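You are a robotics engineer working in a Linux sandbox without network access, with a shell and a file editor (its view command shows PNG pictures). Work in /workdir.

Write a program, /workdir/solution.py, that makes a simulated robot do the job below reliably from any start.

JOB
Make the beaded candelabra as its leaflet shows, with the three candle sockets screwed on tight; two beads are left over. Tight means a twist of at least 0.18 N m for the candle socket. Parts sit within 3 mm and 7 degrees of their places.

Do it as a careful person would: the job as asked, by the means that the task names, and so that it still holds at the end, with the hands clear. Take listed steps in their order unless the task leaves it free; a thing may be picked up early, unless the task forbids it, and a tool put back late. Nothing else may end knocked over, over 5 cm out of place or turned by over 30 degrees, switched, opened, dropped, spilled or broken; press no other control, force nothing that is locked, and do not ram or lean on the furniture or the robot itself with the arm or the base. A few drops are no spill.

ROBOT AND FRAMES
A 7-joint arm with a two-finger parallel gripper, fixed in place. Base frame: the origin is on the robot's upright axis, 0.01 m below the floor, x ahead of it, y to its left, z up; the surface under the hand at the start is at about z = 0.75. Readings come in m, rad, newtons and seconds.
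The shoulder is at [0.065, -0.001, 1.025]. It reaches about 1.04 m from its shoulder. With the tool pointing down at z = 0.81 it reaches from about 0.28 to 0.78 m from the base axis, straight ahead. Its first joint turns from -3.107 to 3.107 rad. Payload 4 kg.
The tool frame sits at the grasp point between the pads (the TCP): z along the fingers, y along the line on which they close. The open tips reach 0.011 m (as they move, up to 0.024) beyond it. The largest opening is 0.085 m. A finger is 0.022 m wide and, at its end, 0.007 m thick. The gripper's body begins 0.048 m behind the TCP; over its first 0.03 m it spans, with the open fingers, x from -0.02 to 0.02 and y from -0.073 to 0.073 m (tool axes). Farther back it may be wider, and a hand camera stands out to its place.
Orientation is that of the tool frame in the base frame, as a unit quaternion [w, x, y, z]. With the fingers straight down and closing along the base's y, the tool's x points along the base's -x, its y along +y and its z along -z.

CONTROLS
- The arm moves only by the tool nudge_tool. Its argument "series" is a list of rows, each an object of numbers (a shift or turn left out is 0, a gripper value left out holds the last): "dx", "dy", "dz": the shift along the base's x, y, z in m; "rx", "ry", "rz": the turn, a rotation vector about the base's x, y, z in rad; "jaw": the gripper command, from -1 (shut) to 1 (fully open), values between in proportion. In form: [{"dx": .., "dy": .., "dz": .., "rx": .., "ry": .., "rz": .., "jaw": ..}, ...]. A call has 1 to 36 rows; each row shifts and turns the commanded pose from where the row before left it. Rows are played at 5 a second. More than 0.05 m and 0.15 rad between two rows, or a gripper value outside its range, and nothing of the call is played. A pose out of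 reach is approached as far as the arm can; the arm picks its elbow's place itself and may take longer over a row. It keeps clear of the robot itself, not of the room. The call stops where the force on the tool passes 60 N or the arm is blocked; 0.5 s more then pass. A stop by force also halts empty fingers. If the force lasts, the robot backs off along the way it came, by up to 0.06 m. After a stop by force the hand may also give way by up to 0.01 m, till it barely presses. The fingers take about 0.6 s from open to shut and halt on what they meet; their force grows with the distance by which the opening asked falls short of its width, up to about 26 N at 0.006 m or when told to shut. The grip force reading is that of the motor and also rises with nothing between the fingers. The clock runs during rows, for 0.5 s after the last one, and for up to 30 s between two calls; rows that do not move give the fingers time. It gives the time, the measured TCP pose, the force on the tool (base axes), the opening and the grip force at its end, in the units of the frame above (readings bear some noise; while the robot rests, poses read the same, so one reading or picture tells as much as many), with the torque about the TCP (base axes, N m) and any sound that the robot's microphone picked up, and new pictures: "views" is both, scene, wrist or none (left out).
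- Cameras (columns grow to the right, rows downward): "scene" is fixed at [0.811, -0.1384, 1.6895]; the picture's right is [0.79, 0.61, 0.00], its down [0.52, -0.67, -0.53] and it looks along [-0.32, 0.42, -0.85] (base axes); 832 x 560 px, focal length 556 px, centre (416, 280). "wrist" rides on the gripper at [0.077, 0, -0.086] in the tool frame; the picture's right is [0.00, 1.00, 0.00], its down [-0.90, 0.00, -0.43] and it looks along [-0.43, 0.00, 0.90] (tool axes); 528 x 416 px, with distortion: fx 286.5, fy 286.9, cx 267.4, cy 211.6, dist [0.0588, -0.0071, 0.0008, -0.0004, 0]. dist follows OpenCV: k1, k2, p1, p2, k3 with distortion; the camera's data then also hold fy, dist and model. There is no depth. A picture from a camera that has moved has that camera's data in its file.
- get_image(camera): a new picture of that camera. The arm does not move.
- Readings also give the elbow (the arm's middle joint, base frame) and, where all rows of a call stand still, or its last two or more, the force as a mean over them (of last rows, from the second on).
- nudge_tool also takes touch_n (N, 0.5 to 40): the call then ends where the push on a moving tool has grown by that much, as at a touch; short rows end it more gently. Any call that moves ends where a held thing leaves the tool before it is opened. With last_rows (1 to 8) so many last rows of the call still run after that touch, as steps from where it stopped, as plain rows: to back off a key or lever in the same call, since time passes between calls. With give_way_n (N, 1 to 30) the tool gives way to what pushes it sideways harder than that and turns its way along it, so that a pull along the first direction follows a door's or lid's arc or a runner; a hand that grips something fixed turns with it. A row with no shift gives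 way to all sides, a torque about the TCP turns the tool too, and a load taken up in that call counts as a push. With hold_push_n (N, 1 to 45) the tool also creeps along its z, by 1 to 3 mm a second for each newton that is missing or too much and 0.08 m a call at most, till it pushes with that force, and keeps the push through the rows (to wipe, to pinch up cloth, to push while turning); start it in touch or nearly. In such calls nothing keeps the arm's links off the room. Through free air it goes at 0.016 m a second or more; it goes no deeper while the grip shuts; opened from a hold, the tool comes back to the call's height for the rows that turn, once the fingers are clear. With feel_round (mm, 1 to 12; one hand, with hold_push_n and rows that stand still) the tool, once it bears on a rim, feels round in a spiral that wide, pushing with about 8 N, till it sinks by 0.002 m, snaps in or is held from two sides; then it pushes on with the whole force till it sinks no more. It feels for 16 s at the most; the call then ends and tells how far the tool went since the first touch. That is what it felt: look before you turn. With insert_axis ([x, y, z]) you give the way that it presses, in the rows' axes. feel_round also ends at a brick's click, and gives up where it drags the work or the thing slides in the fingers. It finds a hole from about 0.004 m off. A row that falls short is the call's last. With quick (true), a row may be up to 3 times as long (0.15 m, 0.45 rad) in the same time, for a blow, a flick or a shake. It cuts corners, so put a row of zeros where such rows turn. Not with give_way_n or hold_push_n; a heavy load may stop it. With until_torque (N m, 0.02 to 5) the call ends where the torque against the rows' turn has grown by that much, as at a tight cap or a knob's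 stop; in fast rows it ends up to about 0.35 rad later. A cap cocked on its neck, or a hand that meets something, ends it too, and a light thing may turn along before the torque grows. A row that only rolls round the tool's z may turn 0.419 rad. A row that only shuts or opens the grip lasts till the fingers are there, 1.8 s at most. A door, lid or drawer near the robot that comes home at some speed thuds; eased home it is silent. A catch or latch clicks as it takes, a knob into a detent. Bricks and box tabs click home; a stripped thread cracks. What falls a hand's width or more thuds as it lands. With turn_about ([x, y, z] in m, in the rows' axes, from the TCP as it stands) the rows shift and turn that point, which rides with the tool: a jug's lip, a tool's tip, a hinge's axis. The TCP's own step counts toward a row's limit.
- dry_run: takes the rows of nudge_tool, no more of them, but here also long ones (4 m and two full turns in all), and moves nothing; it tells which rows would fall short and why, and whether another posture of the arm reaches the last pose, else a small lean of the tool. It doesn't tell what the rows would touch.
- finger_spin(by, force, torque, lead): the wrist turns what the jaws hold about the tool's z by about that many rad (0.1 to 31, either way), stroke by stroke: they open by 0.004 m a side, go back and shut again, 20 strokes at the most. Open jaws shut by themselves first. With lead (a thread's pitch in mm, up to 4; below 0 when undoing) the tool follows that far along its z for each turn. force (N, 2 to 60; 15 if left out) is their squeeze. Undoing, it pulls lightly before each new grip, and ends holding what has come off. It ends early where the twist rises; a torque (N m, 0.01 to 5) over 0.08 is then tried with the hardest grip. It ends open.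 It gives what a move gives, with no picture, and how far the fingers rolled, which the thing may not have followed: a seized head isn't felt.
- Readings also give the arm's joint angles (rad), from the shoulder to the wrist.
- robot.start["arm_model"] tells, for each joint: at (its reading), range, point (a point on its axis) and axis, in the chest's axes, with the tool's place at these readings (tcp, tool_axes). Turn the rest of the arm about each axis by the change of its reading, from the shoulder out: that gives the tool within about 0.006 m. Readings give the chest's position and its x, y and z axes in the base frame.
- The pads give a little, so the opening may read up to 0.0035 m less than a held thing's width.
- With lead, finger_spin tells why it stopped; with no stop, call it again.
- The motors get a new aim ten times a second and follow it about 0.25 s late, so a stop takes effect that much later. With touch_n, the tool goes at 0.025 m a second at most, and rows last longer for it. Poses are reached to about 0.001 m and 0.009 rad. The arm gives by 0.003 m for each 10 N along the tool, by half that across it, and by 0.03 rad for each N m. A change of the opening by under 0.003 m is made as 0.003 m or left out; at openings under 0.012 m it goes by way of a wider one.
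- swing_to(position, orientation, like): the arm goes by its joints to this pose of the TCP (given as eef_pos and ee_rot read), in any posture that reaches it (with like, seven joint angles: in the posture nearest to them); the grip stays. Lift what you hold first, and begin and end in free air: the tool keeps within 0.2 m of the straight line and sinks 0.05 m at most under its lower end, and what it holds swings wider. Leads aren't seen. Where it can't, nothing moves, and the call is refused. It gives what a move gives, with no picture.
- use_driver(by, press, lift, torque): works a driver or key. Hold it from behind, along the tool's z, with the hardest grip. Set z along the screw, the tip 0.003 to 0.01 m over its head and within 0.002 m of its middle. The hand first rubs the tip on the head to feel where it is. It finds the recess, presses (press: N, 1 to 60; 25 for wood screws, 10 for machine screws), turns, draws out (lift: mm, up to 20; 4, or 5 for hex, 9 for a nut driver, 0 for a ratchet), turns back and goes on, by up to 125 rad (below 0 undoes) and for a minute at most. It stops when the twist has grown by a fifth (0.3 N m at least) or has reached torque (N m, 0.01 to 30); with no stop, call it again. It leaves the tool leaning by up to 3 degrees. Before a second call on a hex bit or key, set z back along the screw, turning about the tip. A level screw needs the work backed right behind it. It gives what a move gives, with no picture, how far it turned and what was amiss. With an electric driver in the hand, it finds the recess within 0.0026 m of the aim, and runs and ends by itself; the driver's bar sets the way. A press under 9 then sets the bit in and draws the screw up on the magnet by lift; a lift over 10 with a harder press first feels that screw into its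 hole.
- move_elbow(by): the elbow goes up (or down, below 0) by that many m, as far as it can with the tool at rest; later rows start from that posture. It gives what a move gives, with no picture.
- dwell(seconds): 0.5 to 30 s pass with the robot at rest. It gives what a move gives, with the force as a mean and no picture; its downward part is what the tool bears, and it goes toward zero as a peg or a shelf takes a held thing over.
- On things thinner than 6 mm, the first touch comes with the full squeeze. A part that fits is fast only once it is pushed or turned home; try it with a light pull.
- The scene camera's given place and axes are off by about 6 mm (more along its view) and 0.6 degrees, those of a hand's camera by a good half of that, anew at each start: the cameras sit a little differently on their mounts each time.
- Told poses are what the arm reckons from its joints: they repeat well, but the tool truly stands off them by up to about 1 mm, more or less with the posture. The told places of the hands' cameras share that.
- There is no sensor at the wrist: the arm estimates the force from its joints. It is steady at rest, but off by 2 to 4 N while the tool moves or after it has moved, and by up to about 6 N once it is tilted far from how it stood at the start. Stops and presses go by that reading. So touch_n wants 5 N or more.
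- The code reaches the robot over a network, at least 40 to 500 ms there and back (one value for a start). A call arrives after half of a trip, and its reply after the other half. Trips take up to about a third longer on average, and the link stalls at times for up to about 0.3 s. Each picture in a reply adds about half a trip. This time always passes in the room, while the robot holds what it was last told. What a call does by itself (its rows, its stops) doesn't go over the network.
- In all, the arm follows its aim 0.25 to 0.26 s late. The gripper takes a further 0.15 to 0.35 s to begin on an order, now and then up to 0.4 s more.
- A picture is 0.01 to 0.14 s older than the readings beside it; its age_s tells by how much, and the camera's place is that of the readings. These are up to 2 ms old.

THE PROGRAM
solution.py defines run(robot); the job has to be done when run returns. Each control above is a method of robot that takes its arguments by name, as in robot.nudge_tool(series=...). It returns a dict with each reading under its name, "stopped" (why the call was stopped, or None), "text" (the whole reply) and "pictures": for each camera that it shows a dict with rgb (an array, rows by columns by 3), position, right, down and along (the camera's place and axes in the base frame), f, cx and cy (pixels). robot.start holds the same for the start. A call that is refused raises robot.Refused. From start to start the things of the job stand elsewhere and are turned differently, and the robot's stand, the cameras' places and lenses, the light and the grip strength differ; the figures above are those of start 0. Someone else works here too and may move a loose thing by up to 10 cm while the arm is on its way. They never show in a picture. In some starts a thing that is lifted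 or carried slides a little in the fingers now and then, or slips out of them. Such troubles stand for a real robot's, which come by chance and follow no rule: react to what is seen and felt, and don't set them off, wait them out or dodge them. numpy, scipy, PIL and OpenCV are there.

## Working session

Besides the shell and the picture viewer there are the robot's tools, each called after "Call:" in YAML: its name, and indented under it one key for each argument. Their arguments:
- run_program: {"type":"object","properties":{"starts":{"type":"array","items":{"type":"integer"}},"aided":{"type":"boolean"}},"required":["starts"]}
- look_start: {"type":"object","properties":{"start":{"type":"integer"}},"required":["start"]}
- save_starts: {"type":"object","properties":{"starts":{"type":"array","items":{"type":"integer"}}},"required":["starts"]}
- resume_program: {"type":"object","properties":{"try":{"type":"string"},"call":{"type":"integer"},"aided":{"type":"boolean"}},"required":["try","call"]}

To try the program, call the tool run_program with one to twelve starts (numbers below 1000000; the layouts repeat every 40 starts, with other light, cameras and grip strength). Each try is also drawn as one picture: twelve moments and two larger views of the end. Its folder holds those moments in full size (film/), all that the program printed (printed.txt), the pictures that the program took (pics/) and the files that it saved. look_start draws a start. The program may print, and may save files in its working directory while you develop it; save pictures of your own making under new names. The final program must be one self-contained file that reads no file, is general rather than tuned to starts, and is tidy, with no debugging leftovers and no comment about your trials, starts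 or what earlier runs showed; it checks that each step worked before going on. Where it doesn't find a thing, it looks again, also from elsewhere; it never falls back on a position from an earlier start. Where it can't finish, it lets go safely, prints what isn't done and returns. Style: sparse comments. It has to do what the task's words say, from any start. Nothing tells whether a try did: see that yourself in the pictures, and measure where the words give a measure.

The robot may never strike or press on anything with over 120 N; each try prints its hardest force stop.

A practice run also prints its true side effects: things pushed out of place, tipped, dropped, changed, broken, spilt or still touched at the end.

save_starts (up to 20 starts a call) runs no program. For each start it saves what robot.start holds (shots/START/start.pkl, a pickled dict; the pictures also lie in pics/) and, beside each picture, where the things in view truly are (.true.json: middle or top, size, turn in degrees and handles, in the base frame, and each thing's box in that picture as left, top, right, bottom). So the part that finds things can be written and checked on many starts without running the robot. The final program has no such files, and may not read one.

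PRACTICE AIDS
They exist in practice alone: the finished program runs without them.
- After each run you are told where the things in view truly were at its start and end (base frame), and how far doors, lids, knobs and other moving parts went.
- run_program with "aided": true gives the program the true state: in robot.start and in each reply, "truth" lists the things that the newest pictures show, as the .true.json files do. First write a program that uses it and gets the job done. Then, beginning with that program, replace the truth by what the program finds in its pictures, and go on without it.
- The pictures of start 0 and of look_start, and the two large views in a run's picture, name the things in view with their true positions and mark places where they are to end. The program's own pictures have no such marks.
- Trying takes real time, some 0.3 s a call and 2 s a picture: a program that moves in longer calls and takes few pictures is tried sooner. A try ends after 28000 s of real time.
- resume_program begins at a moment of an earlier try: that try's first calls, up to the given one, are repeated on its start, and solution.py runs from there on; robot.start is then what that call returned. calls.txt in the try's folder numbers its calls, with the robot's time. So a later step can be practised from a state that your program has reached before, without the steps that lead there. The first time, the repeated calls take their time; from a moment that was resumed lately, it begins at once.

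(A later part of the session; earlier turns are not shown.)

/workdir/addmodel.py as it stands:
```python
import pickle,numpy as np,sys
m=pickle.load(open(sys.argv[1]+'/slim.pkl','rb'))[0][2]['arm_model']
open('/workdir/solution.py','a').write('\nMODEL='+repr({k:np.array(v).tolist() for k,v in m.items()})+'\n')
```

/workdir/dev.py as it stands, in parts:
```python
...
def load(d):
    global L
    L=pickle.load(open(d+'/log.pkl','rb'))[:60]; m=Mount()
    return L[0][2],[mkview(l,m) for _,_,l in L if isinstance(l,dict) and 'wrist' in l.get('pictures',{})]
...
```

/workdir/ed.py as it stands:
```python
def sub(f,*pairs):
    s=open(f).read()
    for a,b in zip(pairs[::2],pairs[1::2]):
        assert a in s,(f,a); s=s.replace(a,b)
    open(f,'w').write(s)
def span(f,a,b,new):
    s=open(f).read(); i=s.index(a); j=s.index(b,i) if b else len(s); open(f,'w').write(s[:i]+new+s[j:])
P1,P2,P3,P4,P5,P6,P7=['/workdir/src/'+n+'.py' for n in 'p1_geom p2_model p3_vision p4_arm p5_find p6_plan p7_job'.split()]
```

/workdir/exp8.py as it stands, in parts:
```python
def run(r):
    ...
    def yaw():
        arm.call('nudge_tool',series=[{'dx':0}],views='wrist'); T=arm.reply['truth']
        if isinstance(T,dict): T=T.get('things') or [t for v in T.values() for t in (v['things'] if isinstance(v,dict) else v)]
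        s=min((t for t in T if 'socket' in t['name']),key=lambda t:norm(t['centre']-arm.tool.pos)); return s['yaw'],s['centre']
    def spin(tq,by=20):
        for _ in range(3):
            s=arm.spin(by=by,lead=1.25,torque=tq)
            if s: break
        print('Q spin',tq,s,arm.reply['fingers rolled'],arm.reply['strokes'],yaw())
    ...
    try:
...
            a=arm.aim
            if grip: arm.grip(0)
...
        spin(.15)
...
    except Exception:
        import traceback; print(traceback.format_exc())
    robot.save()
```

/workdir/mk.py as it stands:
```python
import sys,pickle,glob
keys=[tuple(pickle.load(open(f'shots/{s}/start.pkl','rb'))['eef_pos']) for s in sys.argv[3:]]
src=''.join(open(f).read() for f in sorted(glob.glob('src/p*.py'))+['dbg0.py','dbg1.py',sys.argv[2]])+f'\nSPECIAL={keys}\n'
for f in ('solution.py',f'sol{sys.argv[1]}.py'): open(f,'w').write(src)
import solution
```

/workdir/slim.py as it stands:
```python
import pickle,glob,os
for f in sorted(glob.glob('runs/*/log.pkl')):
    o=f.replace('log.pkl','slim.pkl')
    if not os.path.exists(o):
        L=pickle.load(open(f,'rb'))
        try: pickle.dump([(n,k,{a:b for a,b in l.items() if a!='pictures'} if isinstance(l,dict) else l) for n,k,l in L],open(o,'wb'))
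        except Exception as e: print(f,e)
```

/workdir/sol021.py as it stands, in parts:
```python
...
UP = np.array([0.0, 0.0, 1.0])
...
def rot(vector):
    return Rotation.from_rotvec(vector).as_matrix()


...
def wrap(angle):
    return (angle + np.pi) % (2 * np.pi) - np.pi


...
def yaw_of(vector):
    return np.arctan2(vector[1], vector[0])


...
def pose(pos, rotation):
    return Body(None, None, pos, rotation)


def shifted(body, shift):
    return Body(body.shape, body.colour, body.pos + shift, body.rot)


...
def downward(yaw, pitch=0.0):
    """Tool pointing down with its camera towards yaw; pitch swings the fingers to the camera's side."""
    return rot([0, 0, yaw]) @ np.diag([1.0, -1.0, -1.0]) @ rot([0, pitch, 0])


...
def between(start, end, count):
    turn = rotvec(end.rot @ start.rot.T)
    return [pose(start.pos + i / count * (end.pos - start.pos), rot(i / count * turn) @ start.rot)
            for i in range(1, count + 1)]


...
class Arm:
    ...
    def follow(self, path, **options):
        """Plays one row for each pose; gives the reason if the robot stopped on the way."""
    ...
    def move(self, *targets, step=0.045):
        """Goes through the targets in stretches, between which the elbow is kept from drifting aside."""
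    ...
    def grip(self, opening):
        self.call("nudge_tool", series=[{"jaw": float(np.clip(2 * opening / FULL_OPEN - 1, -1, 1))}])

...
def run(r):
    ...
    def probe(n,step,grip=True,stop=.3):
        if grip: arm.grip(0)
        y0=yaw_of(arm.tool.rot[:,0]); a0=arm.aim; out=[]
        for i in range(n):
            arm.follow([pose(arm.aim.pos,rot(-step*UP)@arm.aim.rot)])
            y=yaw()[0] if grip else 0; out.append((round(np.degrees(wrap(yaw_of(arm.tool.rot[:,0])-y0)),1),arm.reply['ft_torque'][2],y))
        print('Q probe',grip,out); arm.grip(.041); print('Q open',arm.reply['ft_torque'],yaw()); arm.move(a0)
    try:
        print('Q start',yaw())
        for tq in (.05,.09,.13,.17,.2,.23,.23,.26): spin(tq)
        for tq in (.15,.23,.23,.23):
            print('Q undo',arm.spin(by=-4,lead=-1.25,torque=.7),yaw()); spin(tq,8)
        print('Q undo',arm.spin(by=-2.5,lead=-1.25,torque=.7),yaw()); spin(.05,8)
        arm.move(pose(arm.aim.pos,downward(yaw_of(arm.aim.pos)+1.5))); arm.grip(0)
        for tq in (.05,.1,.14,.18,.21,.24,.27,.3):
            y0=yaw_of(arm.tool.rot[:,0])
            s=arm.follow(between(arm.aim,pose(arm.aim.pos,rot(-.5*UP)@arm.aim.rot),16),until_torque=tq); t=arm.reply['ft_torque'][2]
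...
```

```bash
cd /workdir; grep -E "^Q|Error" runs/021_start28/printed.txt | cut -c1-200
```

```text
Q start (149.0, [0.516, -0.142, 0.877])
Q spin 0.05 the twist at the wrist rose to the torque asked for 8.919 7 (-14.0, [0.516, -0.142, 0.876])
Q spin 0.09 the twist at the wrist rose to the torque asked for 0.035 2 (-34.0, [0.516, -0.142, 0.876])
Q spin 0.13 the twist at the wrist rose to the torque asked for 0.279 2 (-34.0, [0.516, -0.142, 0.876])
Q spin 0.17 the twist at the wrist rose to the torque asked for 0.035 2 (-38.0, [0.516, -0.142, 0.876])
Q spin 0.2 the twist at the wrist rose to the torque asked for 3.735 5 (-40.0, [0.516, -0.142, 0.876])
Q spin 0.23 the twist at the wrist rose to the torque asked for 0.035 2 (-40.0, [0.516, -0.142, 0.876])
Q spin 0.23 the twist at the wrist rose to the torque asked for 2.356 3 (-45.0, [0.504, -0.144, 0.876])
Q spin 0.26 the twist at the wrist rose to the torque asked for 0.035 2 (-51.0, [0.503, -0.144, 0.876])
Q undo None (82.0, [0.505, -0.159, 0.876])
Q spin 0.15 the twist at the wrist rose to the torque asked for 2.059 3 (-41.0, [0.505, -0.159, 0.876])
Q undo None (-172.0, [0.505, -0.159, 0.876])
Q spin 0.23 the twist at the wrist rose to the torque asked for 4.363 4 (-49.0, [0.505, -0.159, 0.876])
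Q undo None (176.0, [0.505, -0.159, 0.876])
Q spin 0.23 the twist at the wrist rose to the torque asked for 4.067 3 (-49.0, [0.505, -0.159, 0.876])
Q undo None (165.0, [0.505, -0.159, 0.876])
Q spin 0.23 the twist at the wrist rose to the torque asked for 3.718 3 (-47.0, [0.505, -0.159, 0.876])
Q undo None (93.0, [0.505, -0.159, 0.876])
Q spin 0.05 the twist at the wrist rose to the torque asked for 1.902 3 (-23.0, [0.505, -0.159, 0.876])
Q until 0.05 stopped in row 2: the torque grew by the -0.7 -0.1 (-24.0, [0.505, -0.159, 0.876])
Q until 0.1 stopped in row 8: the torque grew by the -13.3 -0.18 (-37.0, [0.505, -0.159, 0.876])
Q until 0.14 stopped in row 3: the torque grew by the -2.2 -0.24 (-39.0, [0.505, -0.159, 0.876])
Q until 0.18 stopped in row 3: the torque grew by the -1.3 0.02 (-40.0, [0.505, -0.159, 0.876])
Q until 0.21 stopped in row 16: the torque grew by th -26.6 0.04 (-47.0, [0.505, -0.159, 0.876])
Q until 0.24  -28.0 0.19 (-49.0, [0.505, -0.159, 0.876])
Q until 0.27 stopped in row 16: the torque grew by th -28.5 0.11 (-50.0, [0.505, -0.159, 0.876])
Q until 0.3  -28.4 0.1 (-51.0, [0.505, -0.159, 0.876])
```

```bash
cd /workdir && python - <<'E'
from ed import *
span('exp8.py',"        print('Q start'",'    except Exception','''        def stroke(turn,n,tq,grip=True):
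            a=arm.aim
            if grip: arm.grip(0)
            w=arm.width; y0=yaw_of(arm.tool.rot[:,0])
            s=arm.follow(between(a,pose(a.pos,rot(turn*UP)@a.rot),n),until_torque=tq); d=round(np.degrees(wrap(yaw_of(arm.tool.rot[:,0])-y0)),1)
            if grip: arm.grip(.04)
            arm.move(a); print('Q stroke',turn,n,tq,bool(s),d,w,yaw() if grip else '')
        for n in (16,6,3):
            for tq in (.03,.06,.1): stroke(-.6,n,tq,False)
        spin(.15)
        for n in (16,16,16,6,6,6,3,3,3,2,2): stroke(-.6,n,.35)
        for _ in range(3): stroke(.4,3,2)
        for n in (6,6,6,6,6,6): stroke(-.6,n,.35)
''')
E
python mk.py 022 exp8.py; python addmodel.py runs/018_start28
```

```text
(no output)
```

Call:
resume_program:
  try: "018_start28"
  call: 413
  aided: true

```text
start 28: the program ran to its end; ended at 1453 s after 131 calls; force stops 0; side effects: none; picture: runs/022_start28/film.png
truly, at the start (base frame, m): teal saucer bead middle [0.506, 0.267, 0.752], turned 72.0 degrees; pink ball bead middle [0.579, 0.128, 0.759], turned -88.0 degrees; cream barrel bead middle [0.362, 0.253, 0.762], turned -90.0 degrees; drip pan middle [0.338, -0.13, 0.749], turned 172.0 degrees; purple barrel bead middle [0.42, 0.275, 0.762], turned -88.0 degrees; cream saucer bead middle [0.343, 0.197, 0.752], turned -88.0 degrees; teal ball bead middle [0.575, 0.202, 0.759], turned -88.0 degrees; pink saucer bead middle [0.501, 0.202, 0.752], turned -88.0 degrees; cream ball bead middle [0.484, 0.148, 0.759], turned -93.0 degrees; drip pan middle [0.525, -0.397, 0.749], turned 175.0 degrees; teal saucer bead middle [0.42, 0.198, 0.752], turned -88.0 degrees; pink ball bead middle [0.573, 0.279, 0.759], turned -88.0 degrees; cream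 barrel bead middle [0.348, 0.122, 0.762], turned -88.0 degrees; drip pan middle [0.419, -0.171, 0.749], turned -85.0 degrees; candle socket middle [0.573, -0.234, 0.757], turned -34.0 degrees; candle socket middle [0.497, -0.219, 0.757], turned -54.0 degrees
truly, at the end (base frame, m): teal saucer bead middle [0.517, -0.142, 0.774], turned -33.0 degrees; pink ball bead middle [0.511, 0.028, 0.798], turned -113.0 degrees; cream barrel bead middle [0.516, -0.142, 0.833], turned -116.0 degrees; drip pan middle [0.511, 0.028, 0.858], turned 33.0 degrees; purple barrel bead middle [0.514, -0.056, 0.784], turned -103.0 degrees; cream saucer bead middle [0.514, -0.056, 0.811], turned 144.0 degrees; teal ball bead middle [0.514, -0.058, 0.836], turned -97.0 degrees; pink saucer bead middle [0.514, -0.057, 0.86], turned 138.0 degrees; cream ball bead middle [0.514, -0.057, 0.885], turned 157.0 degrees; drip pan middle [0.525, -0.397, 0.749], turned 175.0 degrees; teal saucer bead middle [0.511, 0.028, 0.774], turned -135.0 degrees; pink ball bead middle [0.516, -0.142, 0.798], turned 137.0 degrees; cream barrel bead middle [0.511, 0.029, 0.833], turned -4.0 degrees; drip pan middle [0.517, -0.142, 0.858], turned -178.0 degrees; candle socket middle [0.576, -0.232, 0.757], turned 52.0 degrees; candle socket middle [0.516, -0.142, 0.876], turned -41.0 degrees
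```

```bash
cd /workdir; ls runs | tail -3; grep -E "^Q|Error" runs/$(ls runs | tail -1)/printed.txt | cut -c1-200
```

```text
020_start28
021_start28
022_start28
Q stroke -0.6 16 0.03 True -14.7 0.0411 
Q stroke -0.6 16 0.06 True -2.9 0.0411 
Q stroke -0.6 16 0.1 True -1.2 0.0411 
Q stroke -0.6 6 0.03 True -29.0 0.0411 
Q stroke -0.6 6 0.06 True -28.8 0.0411 
Q stroke -0.6 6 0.1 True -2.0 0.0411 
Q stroke -0.6 3 0.03 True -3.3 0.0411 
Q stroke -0.6 3 0.06 True -22.6 0.0411 
Q stroke -0.6 3 0.1 True -11.4 0.0411 
Q spin 0.15 the twist at the wrist rose to the torque asked for 9.442 6 (-35.0, [0.516, -0.142, 0.876])
Q stroke -0.6 16 0.35 True -10.0 0.0266 (-36.0, [0.516, -0.142, 0.876])
Q stroke -0.6 16 0.35 True -8.6 0.0266 (-36.0, [0.516, -0.142, 0.876])
Q stroke -0.6 16 0.35 True -5.7 0.0266 (-36.0, [0.516, -0.142, 0.876])
Q stroke -0.6 6 0.35 True -11.5 0.0266 (-36.0, [0.516, -0.142, 0.876])
Q stroke -0.6 6 0.35 False -34.4 0.0266 (-38.0, [0.516, -0.142, 0.876])
Q stroke -0.6 6 0.35 True -5.3 0.0263 (-38.0, [0.516, -0.142, 0.876])
Q stroke -0.6 3 0.35 True -19.2 0.0263 (-40.0, [0.516, -0.142, 0.876])
Q stroke -0.6 3 0.35 False -34.4 0.0266 (-40.0, [0.516, -0.142, 0.876])
Q stroke -0.6 3 0.35 True -19.8 0.0266 (-40.0, [0.516, -0.142, 0.876])
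Q stroke -0.6 2 0.35 False -33.9 0.0266 (-40.0, [0.516, -0.142, 0.876])
Q stroke -0.6 2 0.35 False -34.0 0.0266 (-41.0, [0.516, -0.142, 0.876])
Q stroke 0.4 3 2 False 23.2 0.0266 (-40.0, [0.516, -0.142, 0.876])
Q stroke 0.4 3 2 False 23.1 0.0266 (-40.0, [0.516, -0.142, 0.876])
Q stroke 0.4 3 2 False 23.0 0.0266 (-40.0, [0.516, -0.142, 0.876])
Q stroke -0.6 6 0.35 False -34.2 0.0266 (-41.0, [0.516, -0.142, 0.876])
Q stroke -0.6 6 0.35 True -12.8 0.0266 (-40.0, [0.516, -0.142, 0.876])
Q stroke -0.6 6 0.35 False -34.0 0.0266 (-41.0, [0.516, -0.142, 0.876])
Q stroke -0.6 6 0.35 True -9.3 0.0266 (-41.0, [0.516, -0.142, 0.876])
Q stroke -0.6 6 0.35 True -28.7 0.0266 (-41.0, [0.516, -0.142, 0.876])
Q stroke -0.6 6 0.35 True -10.0 0.0266 (-41.0, [0.516, -0.142, 0.876])
```

```bash
cd /workdir && python slim.py >/dev/null; python - <<'E'
import pickle,numpy as np
from scipy.spatial.transform import Rotation as Ro
for d,idx in (('021',list(range(2,40,2))+list(range(38,55,2))),('022',range(19,60,2))):
    L=pickle.load(open(f'/workdir/runs/{d}_start28/slim.pkl','rb'))
    for i in idx:
        n,k,l=L[i]; M=Ro.from_quat(np.roll(l['ee_rot'],-1)).as_matrix()
        print(d,i,n[:4],k.get('torque',k.get('until_torque','')),l['eef_pos'],round(np.degrees(np.arctan2(M[1,0],M[0,0]))),M[:2,2].round(3),l['force'],l['grip_width'],l['gripper_force'])
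print(L[21][2]['text'][:900])
E
```

```text
021 2 fing 0.05 [0.516, -0.142, 0.8892] -148 [ 0.003 -0.003] [0.1, -0.5, 0.5] 0.0403 0.2
021 4 fing 0.09 [0.5157, -0.142, 0.8893] -167 [ 0.    -0.002] [-0.1, -0.5, 0.8] 0.0414 0.1
021 6 fing 0.13 [0.5158, -0.1418, 0.8895] 173 [-0.    -0.002] [-0.5, -1.1, 0.1] 0.0414 0.1
021 8 fing 0.17 [0.5161, -0.1417, 0.8895] 157 [-0.    -0.002] [0.0, -0.9, 1.0] 0.0396 0.0
021 10 fing 0.2 [0.5148, -0.1393, 0.8894] -59 [-0.    -0.004] [-0.6, 0.6, -0.4] 0.0407 0.0
021 12 fing 0.23 [0.5153, -0.1389, 0.8894] -72 [ 0.004 -0.001] [-1.1, 0.5, -0.2] 0.04 0.0
021 14 fing 0.23 [0.5111, -0.1421, 0.8888] -163 [0.015 0.01 ] [0.8, -1.5, 0.5] 0.0614 0.0
021 16 fing 0.26 [0.5129, -0.1431, 0.8887] -176 [0.018 0.003] [-0.5, -2.3, 0.5] 0.04 0.1
021 18 fing 0.7 [0.4984, -0.1518, 0.8947] -31 [-0.009  0.007] [-0.1, -1.6, 0.3] 0.0407 0.1
021 20 fing 0.15 [0.5051, -0.1593, 0.8946] -101 [-0.003  0.003] [0.8, 0.4, -0.2] 0.04 0.0
021 22 fing 0.7 [0.5051, -0.1589, 0.8953] 128 [-0.001 -0.002] [-0.5, -1.3, 0.5] 0.0407 0.0
021 24 fing 0.23 [0.505, -0.1597, 0.8945] -83 [ 0.001 -0.001] [0.3, -0.3, 0.0] 0.0411 0.1
021 26 fing 0.7 [0.5044, -0.1587, 0.8955] 146 [ 0.002 -0.001] [-0.9, 0.6, -0.7] 0.0411 0.0
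021 28 fing 0.23 [0.5052, -0.1593, 0.8942] -33 [ 0. -0.] [0.1, -1.2, -0.1] 0.0411 0.1
021 30 fing 0.7 [0.5053, -0.1589, 0.8952] 15 [-0.     0.002] [0.0, -0.4, 0.3] 0.04 0.1
021 32 fing 0.23 [0.505, -0.1591, 0.8949] -153 [0.002 0.   ] [-0.5, 0.9, -0.1] 0.0411 0.0
021 34 fing 0.7 [0.5054, -0.1591, 0.8953] -10 [ 0. -0.] [-0.6, -0.5, 0.8] 0.0411 0.1
021 36 fing 0.05 [0.5053, -0.1592, 0.8947] -66 [-0.003 -0.001] [0.6, -0.7, -0.3] 0.0403 0.0
021 38 nudg  [0.5054, -0.1595, 0.8944] 68 [ 0.004 -0.002] [-0.5, -0.3, 0.3] 0.0403 0.0
021 38 nudg  [0.5054, -0.1595, 0.8944] 68 [ 0.004 -0.002] [-0.5, -0.3, 0.3] 0.0403 0.0
021 40 nudg 0.05 [0.5049, -0.1595, 0.8947] 68 [ 0.003 -0.001] [-0.7, -0.4, -0.4] 0.0278 19.4
021 42 nudg 0.1 [0.5048, -0.1592, 0.8946] 54 [ 0.004 -0.003] [0.6, 0.0, 0.3] 0.0278 19.7
021 44 nudg 0.14 [0.5048, -0.1592, 0.8946] 52 [ 0.004 -0.003] [-0.2, -0.7, 0.7] 0.0278 20.0
021 46 nudg 0.18 [0.5048, -0.1592, 0.8946] 51 [ 0.004 -0.003] [0.1, -0.5, 0.1] 0.0278 19.5
021 48 nudg 0.21 [0.5048, -0.1589, 0.8946] 25 [ 0.003 -0.005] [0.1, 0.1, 0.3] 0.0266 20.0
021 50 nudg 0.24 [0.5048, -0.1589, 0.8944] -3 [ 0.004 -0.004] [0.4, -0.4, 0.5] 0.0278 20.2
021 52 nudg 0.27 [0.5048, -0.1587, 0.8944] -32 [-0.005 -0.003] [-1.1, -0.1, -0.8] 0.0266 19.8
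021 54 nudg 0.3 [0.5049, -0.1586, 0.8945] -60 [-0.002  0.001] [1.3, -1.9, 0.3] 0.0274 19.6
022 19 nudg 0.03 [0.5159, -0.1429, 0.8916] 133 [0.004 0.005] [-2.1, -1.0, 1.1] 0.0411 0.1
022 21 move  [0.5155, -0.1417, 0.8909] 137 [0.008 0.003] [-0.4, 0.5, -1.0] 0.0411 0.1
022 23 nudg  [0.5164, -0.1421, 0.8912] 137 [0.001 0.004] [-1.6, -1.3, -0.1] 0.0411 0.2
022 25 nudg 0.1 [0.5148, -0.1423, 0.8909] 125 [0.001 0.002] [1.6, -0.5, 1.3] 0.0411 0.1
022 27 move  [0.5165, -0.1432, 0.891] 137 [0.01  0.003] [1.1, -0.3, 0.1] 0.0411 0.1
022 29 nudg  [0.5159, -0.1415, 0.8894] -53 [0.011 0.004] [1.1, -2.7, -0.2] 0.0407 0.0
022 31 nudg 0.35 [0.516, -0.1412, 0.8895] -63 [ 0.009 -0.001] [-0.6, -1.6, 1.3] 0.0266 19.4
022 33 nudg  [0.5156, -0.1412, 0.8894] -53 [0.015 0.004] [-0.8, 0.1, 1.2] 0.0396 0.2
022 35 nudg  [0.5157, -0.1411, 0.8895] -53 [0.015 0.004] [-0.7, 0.3, 1.2] 0.0266 20.2
022 37 nudg  [0.5153, -0.1409, 0.8894] -61 [ 0.013 -0.001] [-0.7, -1.5, -0.3] 0.0396 0.0
022 39 nudg  [0.5163, -0.1411, 0.8896] -53 [0.014 0.002] [0.2, -1.5, 1.4] 0.0396 0.1
022 41 nudg 0.35 [0.516, -0.1415, 0.8896] -59 [ 0.013 -0.001] [-0.3, -2.0, 0.1] 0.0266 19.7
022 43 nudg  [0.5159, -0.1412, 0.8894] -53 [ 0.011 -0.001] [-1.2, 0.0, 1.5] 0.0396 0.0
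022 45 nudg  [0.5159, -0.1414, 0.8895] -53 [0.012 0.001] [-1.1, 0.0, 1.5] 0.0266 19.5
022 47 nudg  [0.516, -0.1413, 0.8895] -64 [ 0.011 -0.005] [-0.8, -1.5, 0.3] 0.0396 0.0
022 49 nudg  [0.5156, -0.142, 0.8896] -53 [0.015 0.004] [-0.3, -0.2, -0.2] 0.0396 0.0
022 51 nudg 0.35 [0.5161, -0.1415, 0.8892] -87 [ 0.013 -0.007] [1.0, 0.5, 0.7] 0.0274 20.0
022 53 nudg  [0.5157, -0.1414, 0.8897] -53 [0.012 0.001] [-0.2, -1.1, 0.3] 0.0403 0.1
022 55 nudg  [0.5157, -0.1412, 0.8894] -53 [0.012 0.001] [-0.3, -1.4, 0.0] 0.0263 20.5
022 57 nudg  [0.516, -0.1415, 0.8895] -58 [0.015 0.003] [-0.1, -0.6, 0.6] 0.0407 0.1
022 59 nudg  [0.5159, -0.1413, 0.8892] -53 [0.01  0.002] [-1.5, -0.6, 0.4] 0.0407 0.1
t: 1231.4
eef_pos: [0.5155, -0.1417, 0.8909]
ee_rot: [0.003, 0.366, 0.931, 0.003]
force: [-0.4, 0.5, -1.0]
ft_torque: [0.14, 0.08, -0.09]
grip_width: 0.0411
gripper_force: 0.1
joint angles: [0.276, 0.702, 0.958, 1.669, -0.637, 1.108, -3.025]
elbow: [0.327, 0.0669, 1.343]
out of reach, approached as far as the arm can: row 1
chest position: [0.0, -0.0001, 1.0251]
chest axes: [[1.0, 0.0, 0.0], [0.0, 1.0, 0.0], [0.0, 0.0, 1.0]]
```

```bash
cd /workdir && python - <<'E'
from ed import *
span('exp8.py',"        def stroke(",'    except Exception','''        spin(.15); P=np.array([.516,-.142,0]); B=yaw_of(P)
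        def go(z,y): arm.move(pose(P+z*UP,downward(B+y)))
        def stroke(z,y,turn,n):
            go(z,y); a=arm.aim; arm.grip(0); w=arm.width
            arm.follow(between(a,pose(a.pos,rot(turn*UP)@a.rot),n)); w2=arm.width; F=arm.reply['force']
            arm.grip(.04); Y=yaw(); print('Q stroke',z,turn,n,w,w2,F,Y); P[:2]=Y[1][:2]
        for z in (.890,.894,.898,.902,.906):
            stroke(z,.9,-.9,7); stroke(z,0,-.9,7); stroke(z,-.9,-.9,20)
            stroke(.896,-.6,1.2,9); stroke(.896,.9,-.7,7)
        for y in (0,.4):
            go(.908,y); arm.grip(0); out=[]
            while arm.tool.pos[2]>.893 and len(out)<16:
                arm.follow([shifted(arm.aim,-.002*UP)]); out.append((round((arm.tool.pos[2]-arm.aim.pos[2])*1000,1),arm.tool.pos[2],arm.reply['force'][2]))
            print('Q push',out); arm.follow([shifted(arm.aim,(arm.tool.pos[2]-arm.aim.pos[2])*UP)]); arm.grip(.04); print('Q free',arm.reply['force'])
        go(.908,0); out=[]
        for _ in range(6): arm.follow([shifted(arm.aim,-.002*UP)]); out.append((round((arm.tool.pos[2]-arm.aim.pos[2])*1000,1),arm.reply['force'][2]))
        print('Q open',out)
''')
E
python mk.py 023 exp8.py; python addmodel.py runs/018_start28
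```

```text
(no output)
```

Call:
resume_program:
  try: "018_start28"
  call: 413
  aided: true

```text
start 28: the program ran to its end; ended at 1517 s after 169 calls; force stops 0; side effects: none; picture: runs/023_start28/film.png
truly, at the start (base frame, m): teal saucer bead middle [0.506, 0.267, 0.752], turned 72.0 degrees; pink ball bead middle [0.579, 0.128, 0.759], turned -88.0 degrees; cream barrel bead middle [0.362, 0.253, 0.762], turned -90.0 degrees; drip pan middle [0.338, -0.13, 0.749], turned 172.0 degrees; purple barrel bead middle [0.42, 0.275, 0.762], turned -88.0 degrees; cream saucer bead middle [0.343, 0.197, 0.752], turned -88.0 degrees; teal ball bead middle [0.575, 0.202, 0.759], turned -88.0 degrees; pink saucer bead middle [0.501, 0.202, 0.752], turned -88.0 degrees; cream ball bead middle [0.484, 0.148, 0.759], turned -93.0 degrees; drip pan middle [0.525, -0.397, 0.749], turned 175.0 degrees; teal saucer bead middle [0.42, 0.198, 0.752], turned -88.0 degrees; pink ball bead middle [0.573, 0.279, 0.759], turned -88.0 degrees; cream barrel bead middle [0.348, 0.122, 0.762], turned -88.0 degrees; drip pan middle [0.419, -0.171, 0.749], turned -85.0 degrees; candle socket middle [0.573, -0.234, 0.757], turned -34.0 degrees; candle socket middle [0.497, -0.219, 0.757], turned -54.0 degrees
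truly, at the end (base frame, m): teal saucer bead middle [0.515, -0.142, 0.774], turned -33.0 degrees; pink ball bead middle [0.511, 0.028, 0.798], turned -113.0 degrees; cream barrel bead middle [0.514, -0.142, 0.833], turned -117.0 degrees; drip pan middle [0.511, 0.028, 0.858], turned 32.0 degrees; purple barrel bead middle [0.513, -0.057, 0.784], turned -104.0 degrees; cream saucer bead middle [0.513, -0.057, 0.811], turned 143.0 degrees; teal ball bead middle [0.512, -0.058, 0.836], turned -98.0 degrees; pink saucer bead middle [0.512, -0.057, 0.86], turned 137.0 degrees; cream ball bead middle [0.512, -0.057, 0.885], turned 156.0 degrees; drip pan middle [0.525, -0.397, 0.749], turned 175.0 degrees; teal saucer bead middle [0.51, 0.028, 0.774], turned -135.0 degrees; pink ball bead middle [0.514, -0.143, 0.798], turned 136.0 degrees; cream barrel bead middle [0.511, 0.028, 0.833], turned -4.0 degrees; drip pan middle [0.515, -0.142, 0.858], turned -179.0 degrees; candle socket middle [0.576, -0.231, 0.757], turned 52.0 degrees; candle socket middle [0.514, -0.142, 0.876], turned -52.0 degrees
```

```bash
cd /workdir; grep -E "^Q|Error" runs/$(ls runs | tail -1)/printed.txt | cut -c1-400
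```

```text
Q spin 0.15 the twist at the wrist rose to the torque asked for 9.442 6 (-35.0, [0.516, -0.142, 0.876])
Q stroke 0.89 -0.9 7 0.0266 0.0266 [-1.8, 1.1, -0.2] (-39.0, [0.516, -0.142, 0.876])
Q stroke 0.89 -0.9 7 0.0266 0.0266 [0.6, -0.6, 0.6] (-39.0, [0.516, -0.142, 0.876])
Q stroke 0.89 -0.9 20 0.0266 0.0266 [1.6, 0.0, 0.3] (-39.0, [0.516, -0.142, 0.876])
Q stroke 0.896 1.2 9 0.0274 0.0274 [-0.3, -0.4, 0.8] (29.0, [0.516, -0.142, 0.876])
Q stroke 0.896 -0.7 7 0.0274 0.0274 [0.8, -1.0, 0.8] (-10.0, [0.516, -0.142, 0.876])
Q stroke 0.894 -0.9 7 0.0278 0.0266 [-0.8, -1.8, 1.1] (-39.0, [0.516, -0.142, 0.876])
Q stroke 0.894 -0.9 7 0.0266 0.0266 [-0.9, -1.1, 1.2] (-39.0, [0.516, -0.142, 0.876])
Q stroke 0.894 -0.9 20 0.0266 0.0266 [0.6, 0.5, -0.7] (-39.0, [0.515, -0.142, 0.876])
Q stroke 0.896 1.2 9 0.0266 0.0266 [-0.9, 0.0, 0.8] (29.0, [0.515, -0.142, 0.876])
Q stroke 0.896 -0.7 7 0.0274 0.0274 [-0.2, -0.9, 0.6] (-11.0, [0.515, -0.142, 0.876])
Q stroke 0.898 -0.9 7 0.0278 0.0255 [-0.4, -0.9, 2.5] (-37.0, [0.515, -0.142, 0.876])
Q stroke 0.898 -0.9 7 0.0255 0.0255 [-1.0, 0.2, 1.4] (-45.0, [0.515, -0.142, 0.876])
Q stroke 0.898 -0.9 20 0.0255 0.0255 [1.2, -0.8, 3.3] (-53.0, [0.515, -0.142, 0.875])
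Q stroke 0.896 1.2 9 0.0278 0.0266 [2.5, -0.7, 0.4] (-52.0, [0.515, -0.142, 0.875])
Q stroke 0.896 -0.7 7 0.0278 0.0278 [-3.1, -0.8, 0.6] (-53.0, [0.515, -0.142, 0.875])
Q stroke 0.902 -0.9 7 0.0278 0.0274 [2.3, -1.5, -0.5] (-53.0, [0.515, -0.142, 0.875])
Q stroke 0.902 -0.9 7 0.0274 0.0266 [2.1, -1.6, -0.6] (-53.0, [0.515, -0.142, 0.875])
Q stroke 0.902 -0.9 20 0.0266 0.0255 [0.0, 1.2, 0.8] (-53.0, [0.515, -0.142, 0.875])
Q stroke 0.896 1.2 9 0.0278 0.0266 [-1.1, -1.3, 0.0] (-53.0, [0.515, -0.142, 0.875])
Q stroke 0.896 -0.7 7 0.0278 0.0278 [3.1, -2.4, 0.7] (-53.0, [0.515, -0.142, 0.875])
Q stroke 0.906 -0.9 7 0.0278 0.0274 [-0.5, -0.5, 0.9] (-53.0, [0.515, -0.142, 0.875])
Q stroke 0.906 -0.9 7 0.0274 0.0266 [-0.8, 0.7, 1.7] (-53.0, [0.515, -0.142, 0.875])
Q stroke 0.906 -0.9 20 0.0266 0.0255 [1.1, -0.8, 1.5] (-53.0, [0.515, -0.142, 0.875])
Q stroke 0.896 1.2 9 0.0278 0.0266 [-0.9, -2.0, -0.1] (-53.0, [0.515, -0.142, 0.875])
Q stroke 0.896 -0.7 7 0.0278 0.0278 [1.7, -1.7, 0.8] (-53.0, [0.514, -0.142, 0.875])
Q push [(1.6, 0.9076, 4.3), (3.6, 0.9076, 7.7), (4.6, 0.9066, 9.9), (4.9, 0.9049, 9.3), (4.2, 0.9022, 8.8), (4.5, 0.9005, 9.8), (4.9, 0.8989, 10.4), (5.0, 0.897, 9.6), (6.7, 0.8967, 12.0), (5.1, 0.8931, 9.9), (6.6, 0.8926, 13.1)]
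Q free [-0.2, -1.3, 0.2]
Q push [(0.6, 0.9066, 1.8), (2.6, 0.9066, 5.7), (4.3, 0.9063, 8.8), (4.2, 0.9042, 9.6), (4.0, 0.902, 10.1), (4.5, 0.9005, 10.8), (4.7, 0.8987, 10.5), (5.5, 0.8975, 10.0), (6.7, 0.8967, 12.6), (8.7, 0.8967, 15.8), (0.0, 0.8966, 19.2), (0.0, 0.8966, 22.8), (1.9, 0.8965, 26.4), (-5.1, 0.8875, 14.4)]
Q free [-1.4, -1.7, -1.8]
Q open [(0.1, -1.1), (-0.1, 0.0), (-0.2, 0.8), (-0.4, 0.4), (-0.5, 0.1), (-0.1, -0.7)]
```

```bash
cd /workdir && cat > t29.py <<'E'
import sys,pickle,glob,numpy as np,re
def find(l,name,p,r=.03):
    T=[t for t in l.get('truth') or [] if name in t['name'] and 'centre' in t and np.hypot(*(np.array(t['centre'])-p)[:2])<r]
    return T[0] if T else None
for d in sorted(glob.glob(sys.argv[1])):
    L=[x for x in pickle.load(open(d+'/slim.pkl','rb')) if isinstance(x[2],dict)]; o=''
    for n,(name,k,l) in enumerate(L):
        if name=='finger_spin' and L[n-1][0]!='finger_spin' and l['fingers rolled']>14 and k['by']>0:
            p=np.array(l['eef_pos']); i=max(j for j in range(n) if L[j][1].get('views')); a=find(L[i][2],'socket',p)
            e=n; roll=0
            while L[e][0]=='finger_spin': roll+=L[e][2]['fingers rolled']; e+=1
            J=[j for j in range(e,min(len(L),e+int(sys.argv[2]) if len(sys.argv)>2 else e+16)) if L[j][1].get('views') and find(L[j][2],'socket',p)]
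            if not o: o=f"g{L[n-1][2]['gripper_force']:.0f}"
            if a and J:
                b=find(L[J[-1]][2],'socket',p); s0,s1=find(L[i][2],'bead',p),find(L[J[-1]][2],'bead',p)
                db=s0['yaw']-s1['yaw'] if s0 and s1 and s0['name']==s1['name'] else 0
                o+=f" | r{roll:.1f} {(a['yaw']-b['yaw']+180)%360-180:.0f}"+(f"({db:.0f})" if abs(db)>1 else '')
            else: o+=f" | r{roll:.1f} ?"
    print(d[5:8],d[14:],o)
E
python t29.py 'runs/01[458]*'; python - <<'E'
import pickle
L=pickle.load(open('/workdir/runs/018_start28/slim.pkl','rb')); print([t for t in L[410][2]['truth'] if 'socket' in t['name']])
E
```

```text
014 0 g26 | r25.7 8 | r25.5 ? | r25.7 17 | r18.6 13
014 1 g32 | r25.8 10 | r25.0 11(2) | r25.5 ? | r19.9 ?
014 10 g25 | r26.0 8 | r28.2 12 | r25.1 ?
014 14 g39 | r25.5 6 | r25.5 5 | r25.1 ? | r19.5 ?
014 26 g35 | r25.5 ? | r25.4 10 | r25.2 9
014 30 g42 | r25.2 11 | r24.8 ? | r25.6 17
014 31 g26 | r25.6 8 | r25.2 ? | r25.8 19 | r19.6 15
014 34 g22 | r25.2 8 | r25.3 9 | r25.3 ?
014 5 g34 | r24.9 7 | r25.3 5 | r25.6 ?
014 9 g36 | r25.0 14 | r25.0 ? | r25.6 20
015 12 g45 | r25.1 10
015 13 g31 | r24.9 10 | r24.9 9 | r25.3 ?
015 2 
015 23 g38 | r25.2 16 | r25.4 7 | r25.4 ?
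015 25 g39 | r25.2 13 | r25.4 5 | r25.1 ?
015 3 g42 | r25.1 14 | r25.1 18 | r24.9 ?
015 32 
015 37 g44 | r25.2 8 | r25.1 13 | r25.3 ?
015 4 g41 | r25.2 14 | r25.5 ? | r25.3 6
015 6 g27 | r25.5 7 | r25.2 ? | r25.0 7
015 7 g41 | r25.4 6 | r25.1 ? | r25.3 4
015 8 g44 | r25.3 8 | r25.4 ? | r25.1 20
018 11 g32 | r25.0 10 | r25.2 9 | r25.0 ?
018 15 g28 | r25.3 10 | r27.8 ? | r25.1 9
018 17 g44 | r25.3 11 | r25.0 16 | r25.4 ?
018 18 
018 19 g23 | r25.3 8 | r25.4 ?
018 20 g33 | r25.3 12 | r25.1 ? | r25.1 9
018 21 g23 | r33.6 8 | r25.5 ? | r25.4 6
018 22 g22 | r25.2 7 | r25.5 8 | r25.4 ?
018 24 g39 | r25.3 12 | r25.1 16 | r25.0 ?
018 27 g39 | r25.6 9 | r25.3 14 | r25.1 ?
018 28 g20 | r35.8 ? | r28.3 7(3) | r25.1 3
018 33 g39 | r25.3 7 | r25.4 9 | r25.3 ?
[{'name': 'candle socket', 'centre': [0.576, -0.232, 0.757], 'size': [0.028, 0.028, 0.037], 'yaw': 52.0, 'tilt': 89, 'foot_top_z': [0.74, 0.774]}, {'name': 'candle socket', 'centre': [0.516, -0.142, 0.901], 'size': [0.028, 0.028, 0.037], 'yaw': -36.0, 'tilt': 0, 'foot_top_z': [0.883, 0.92]}]
```

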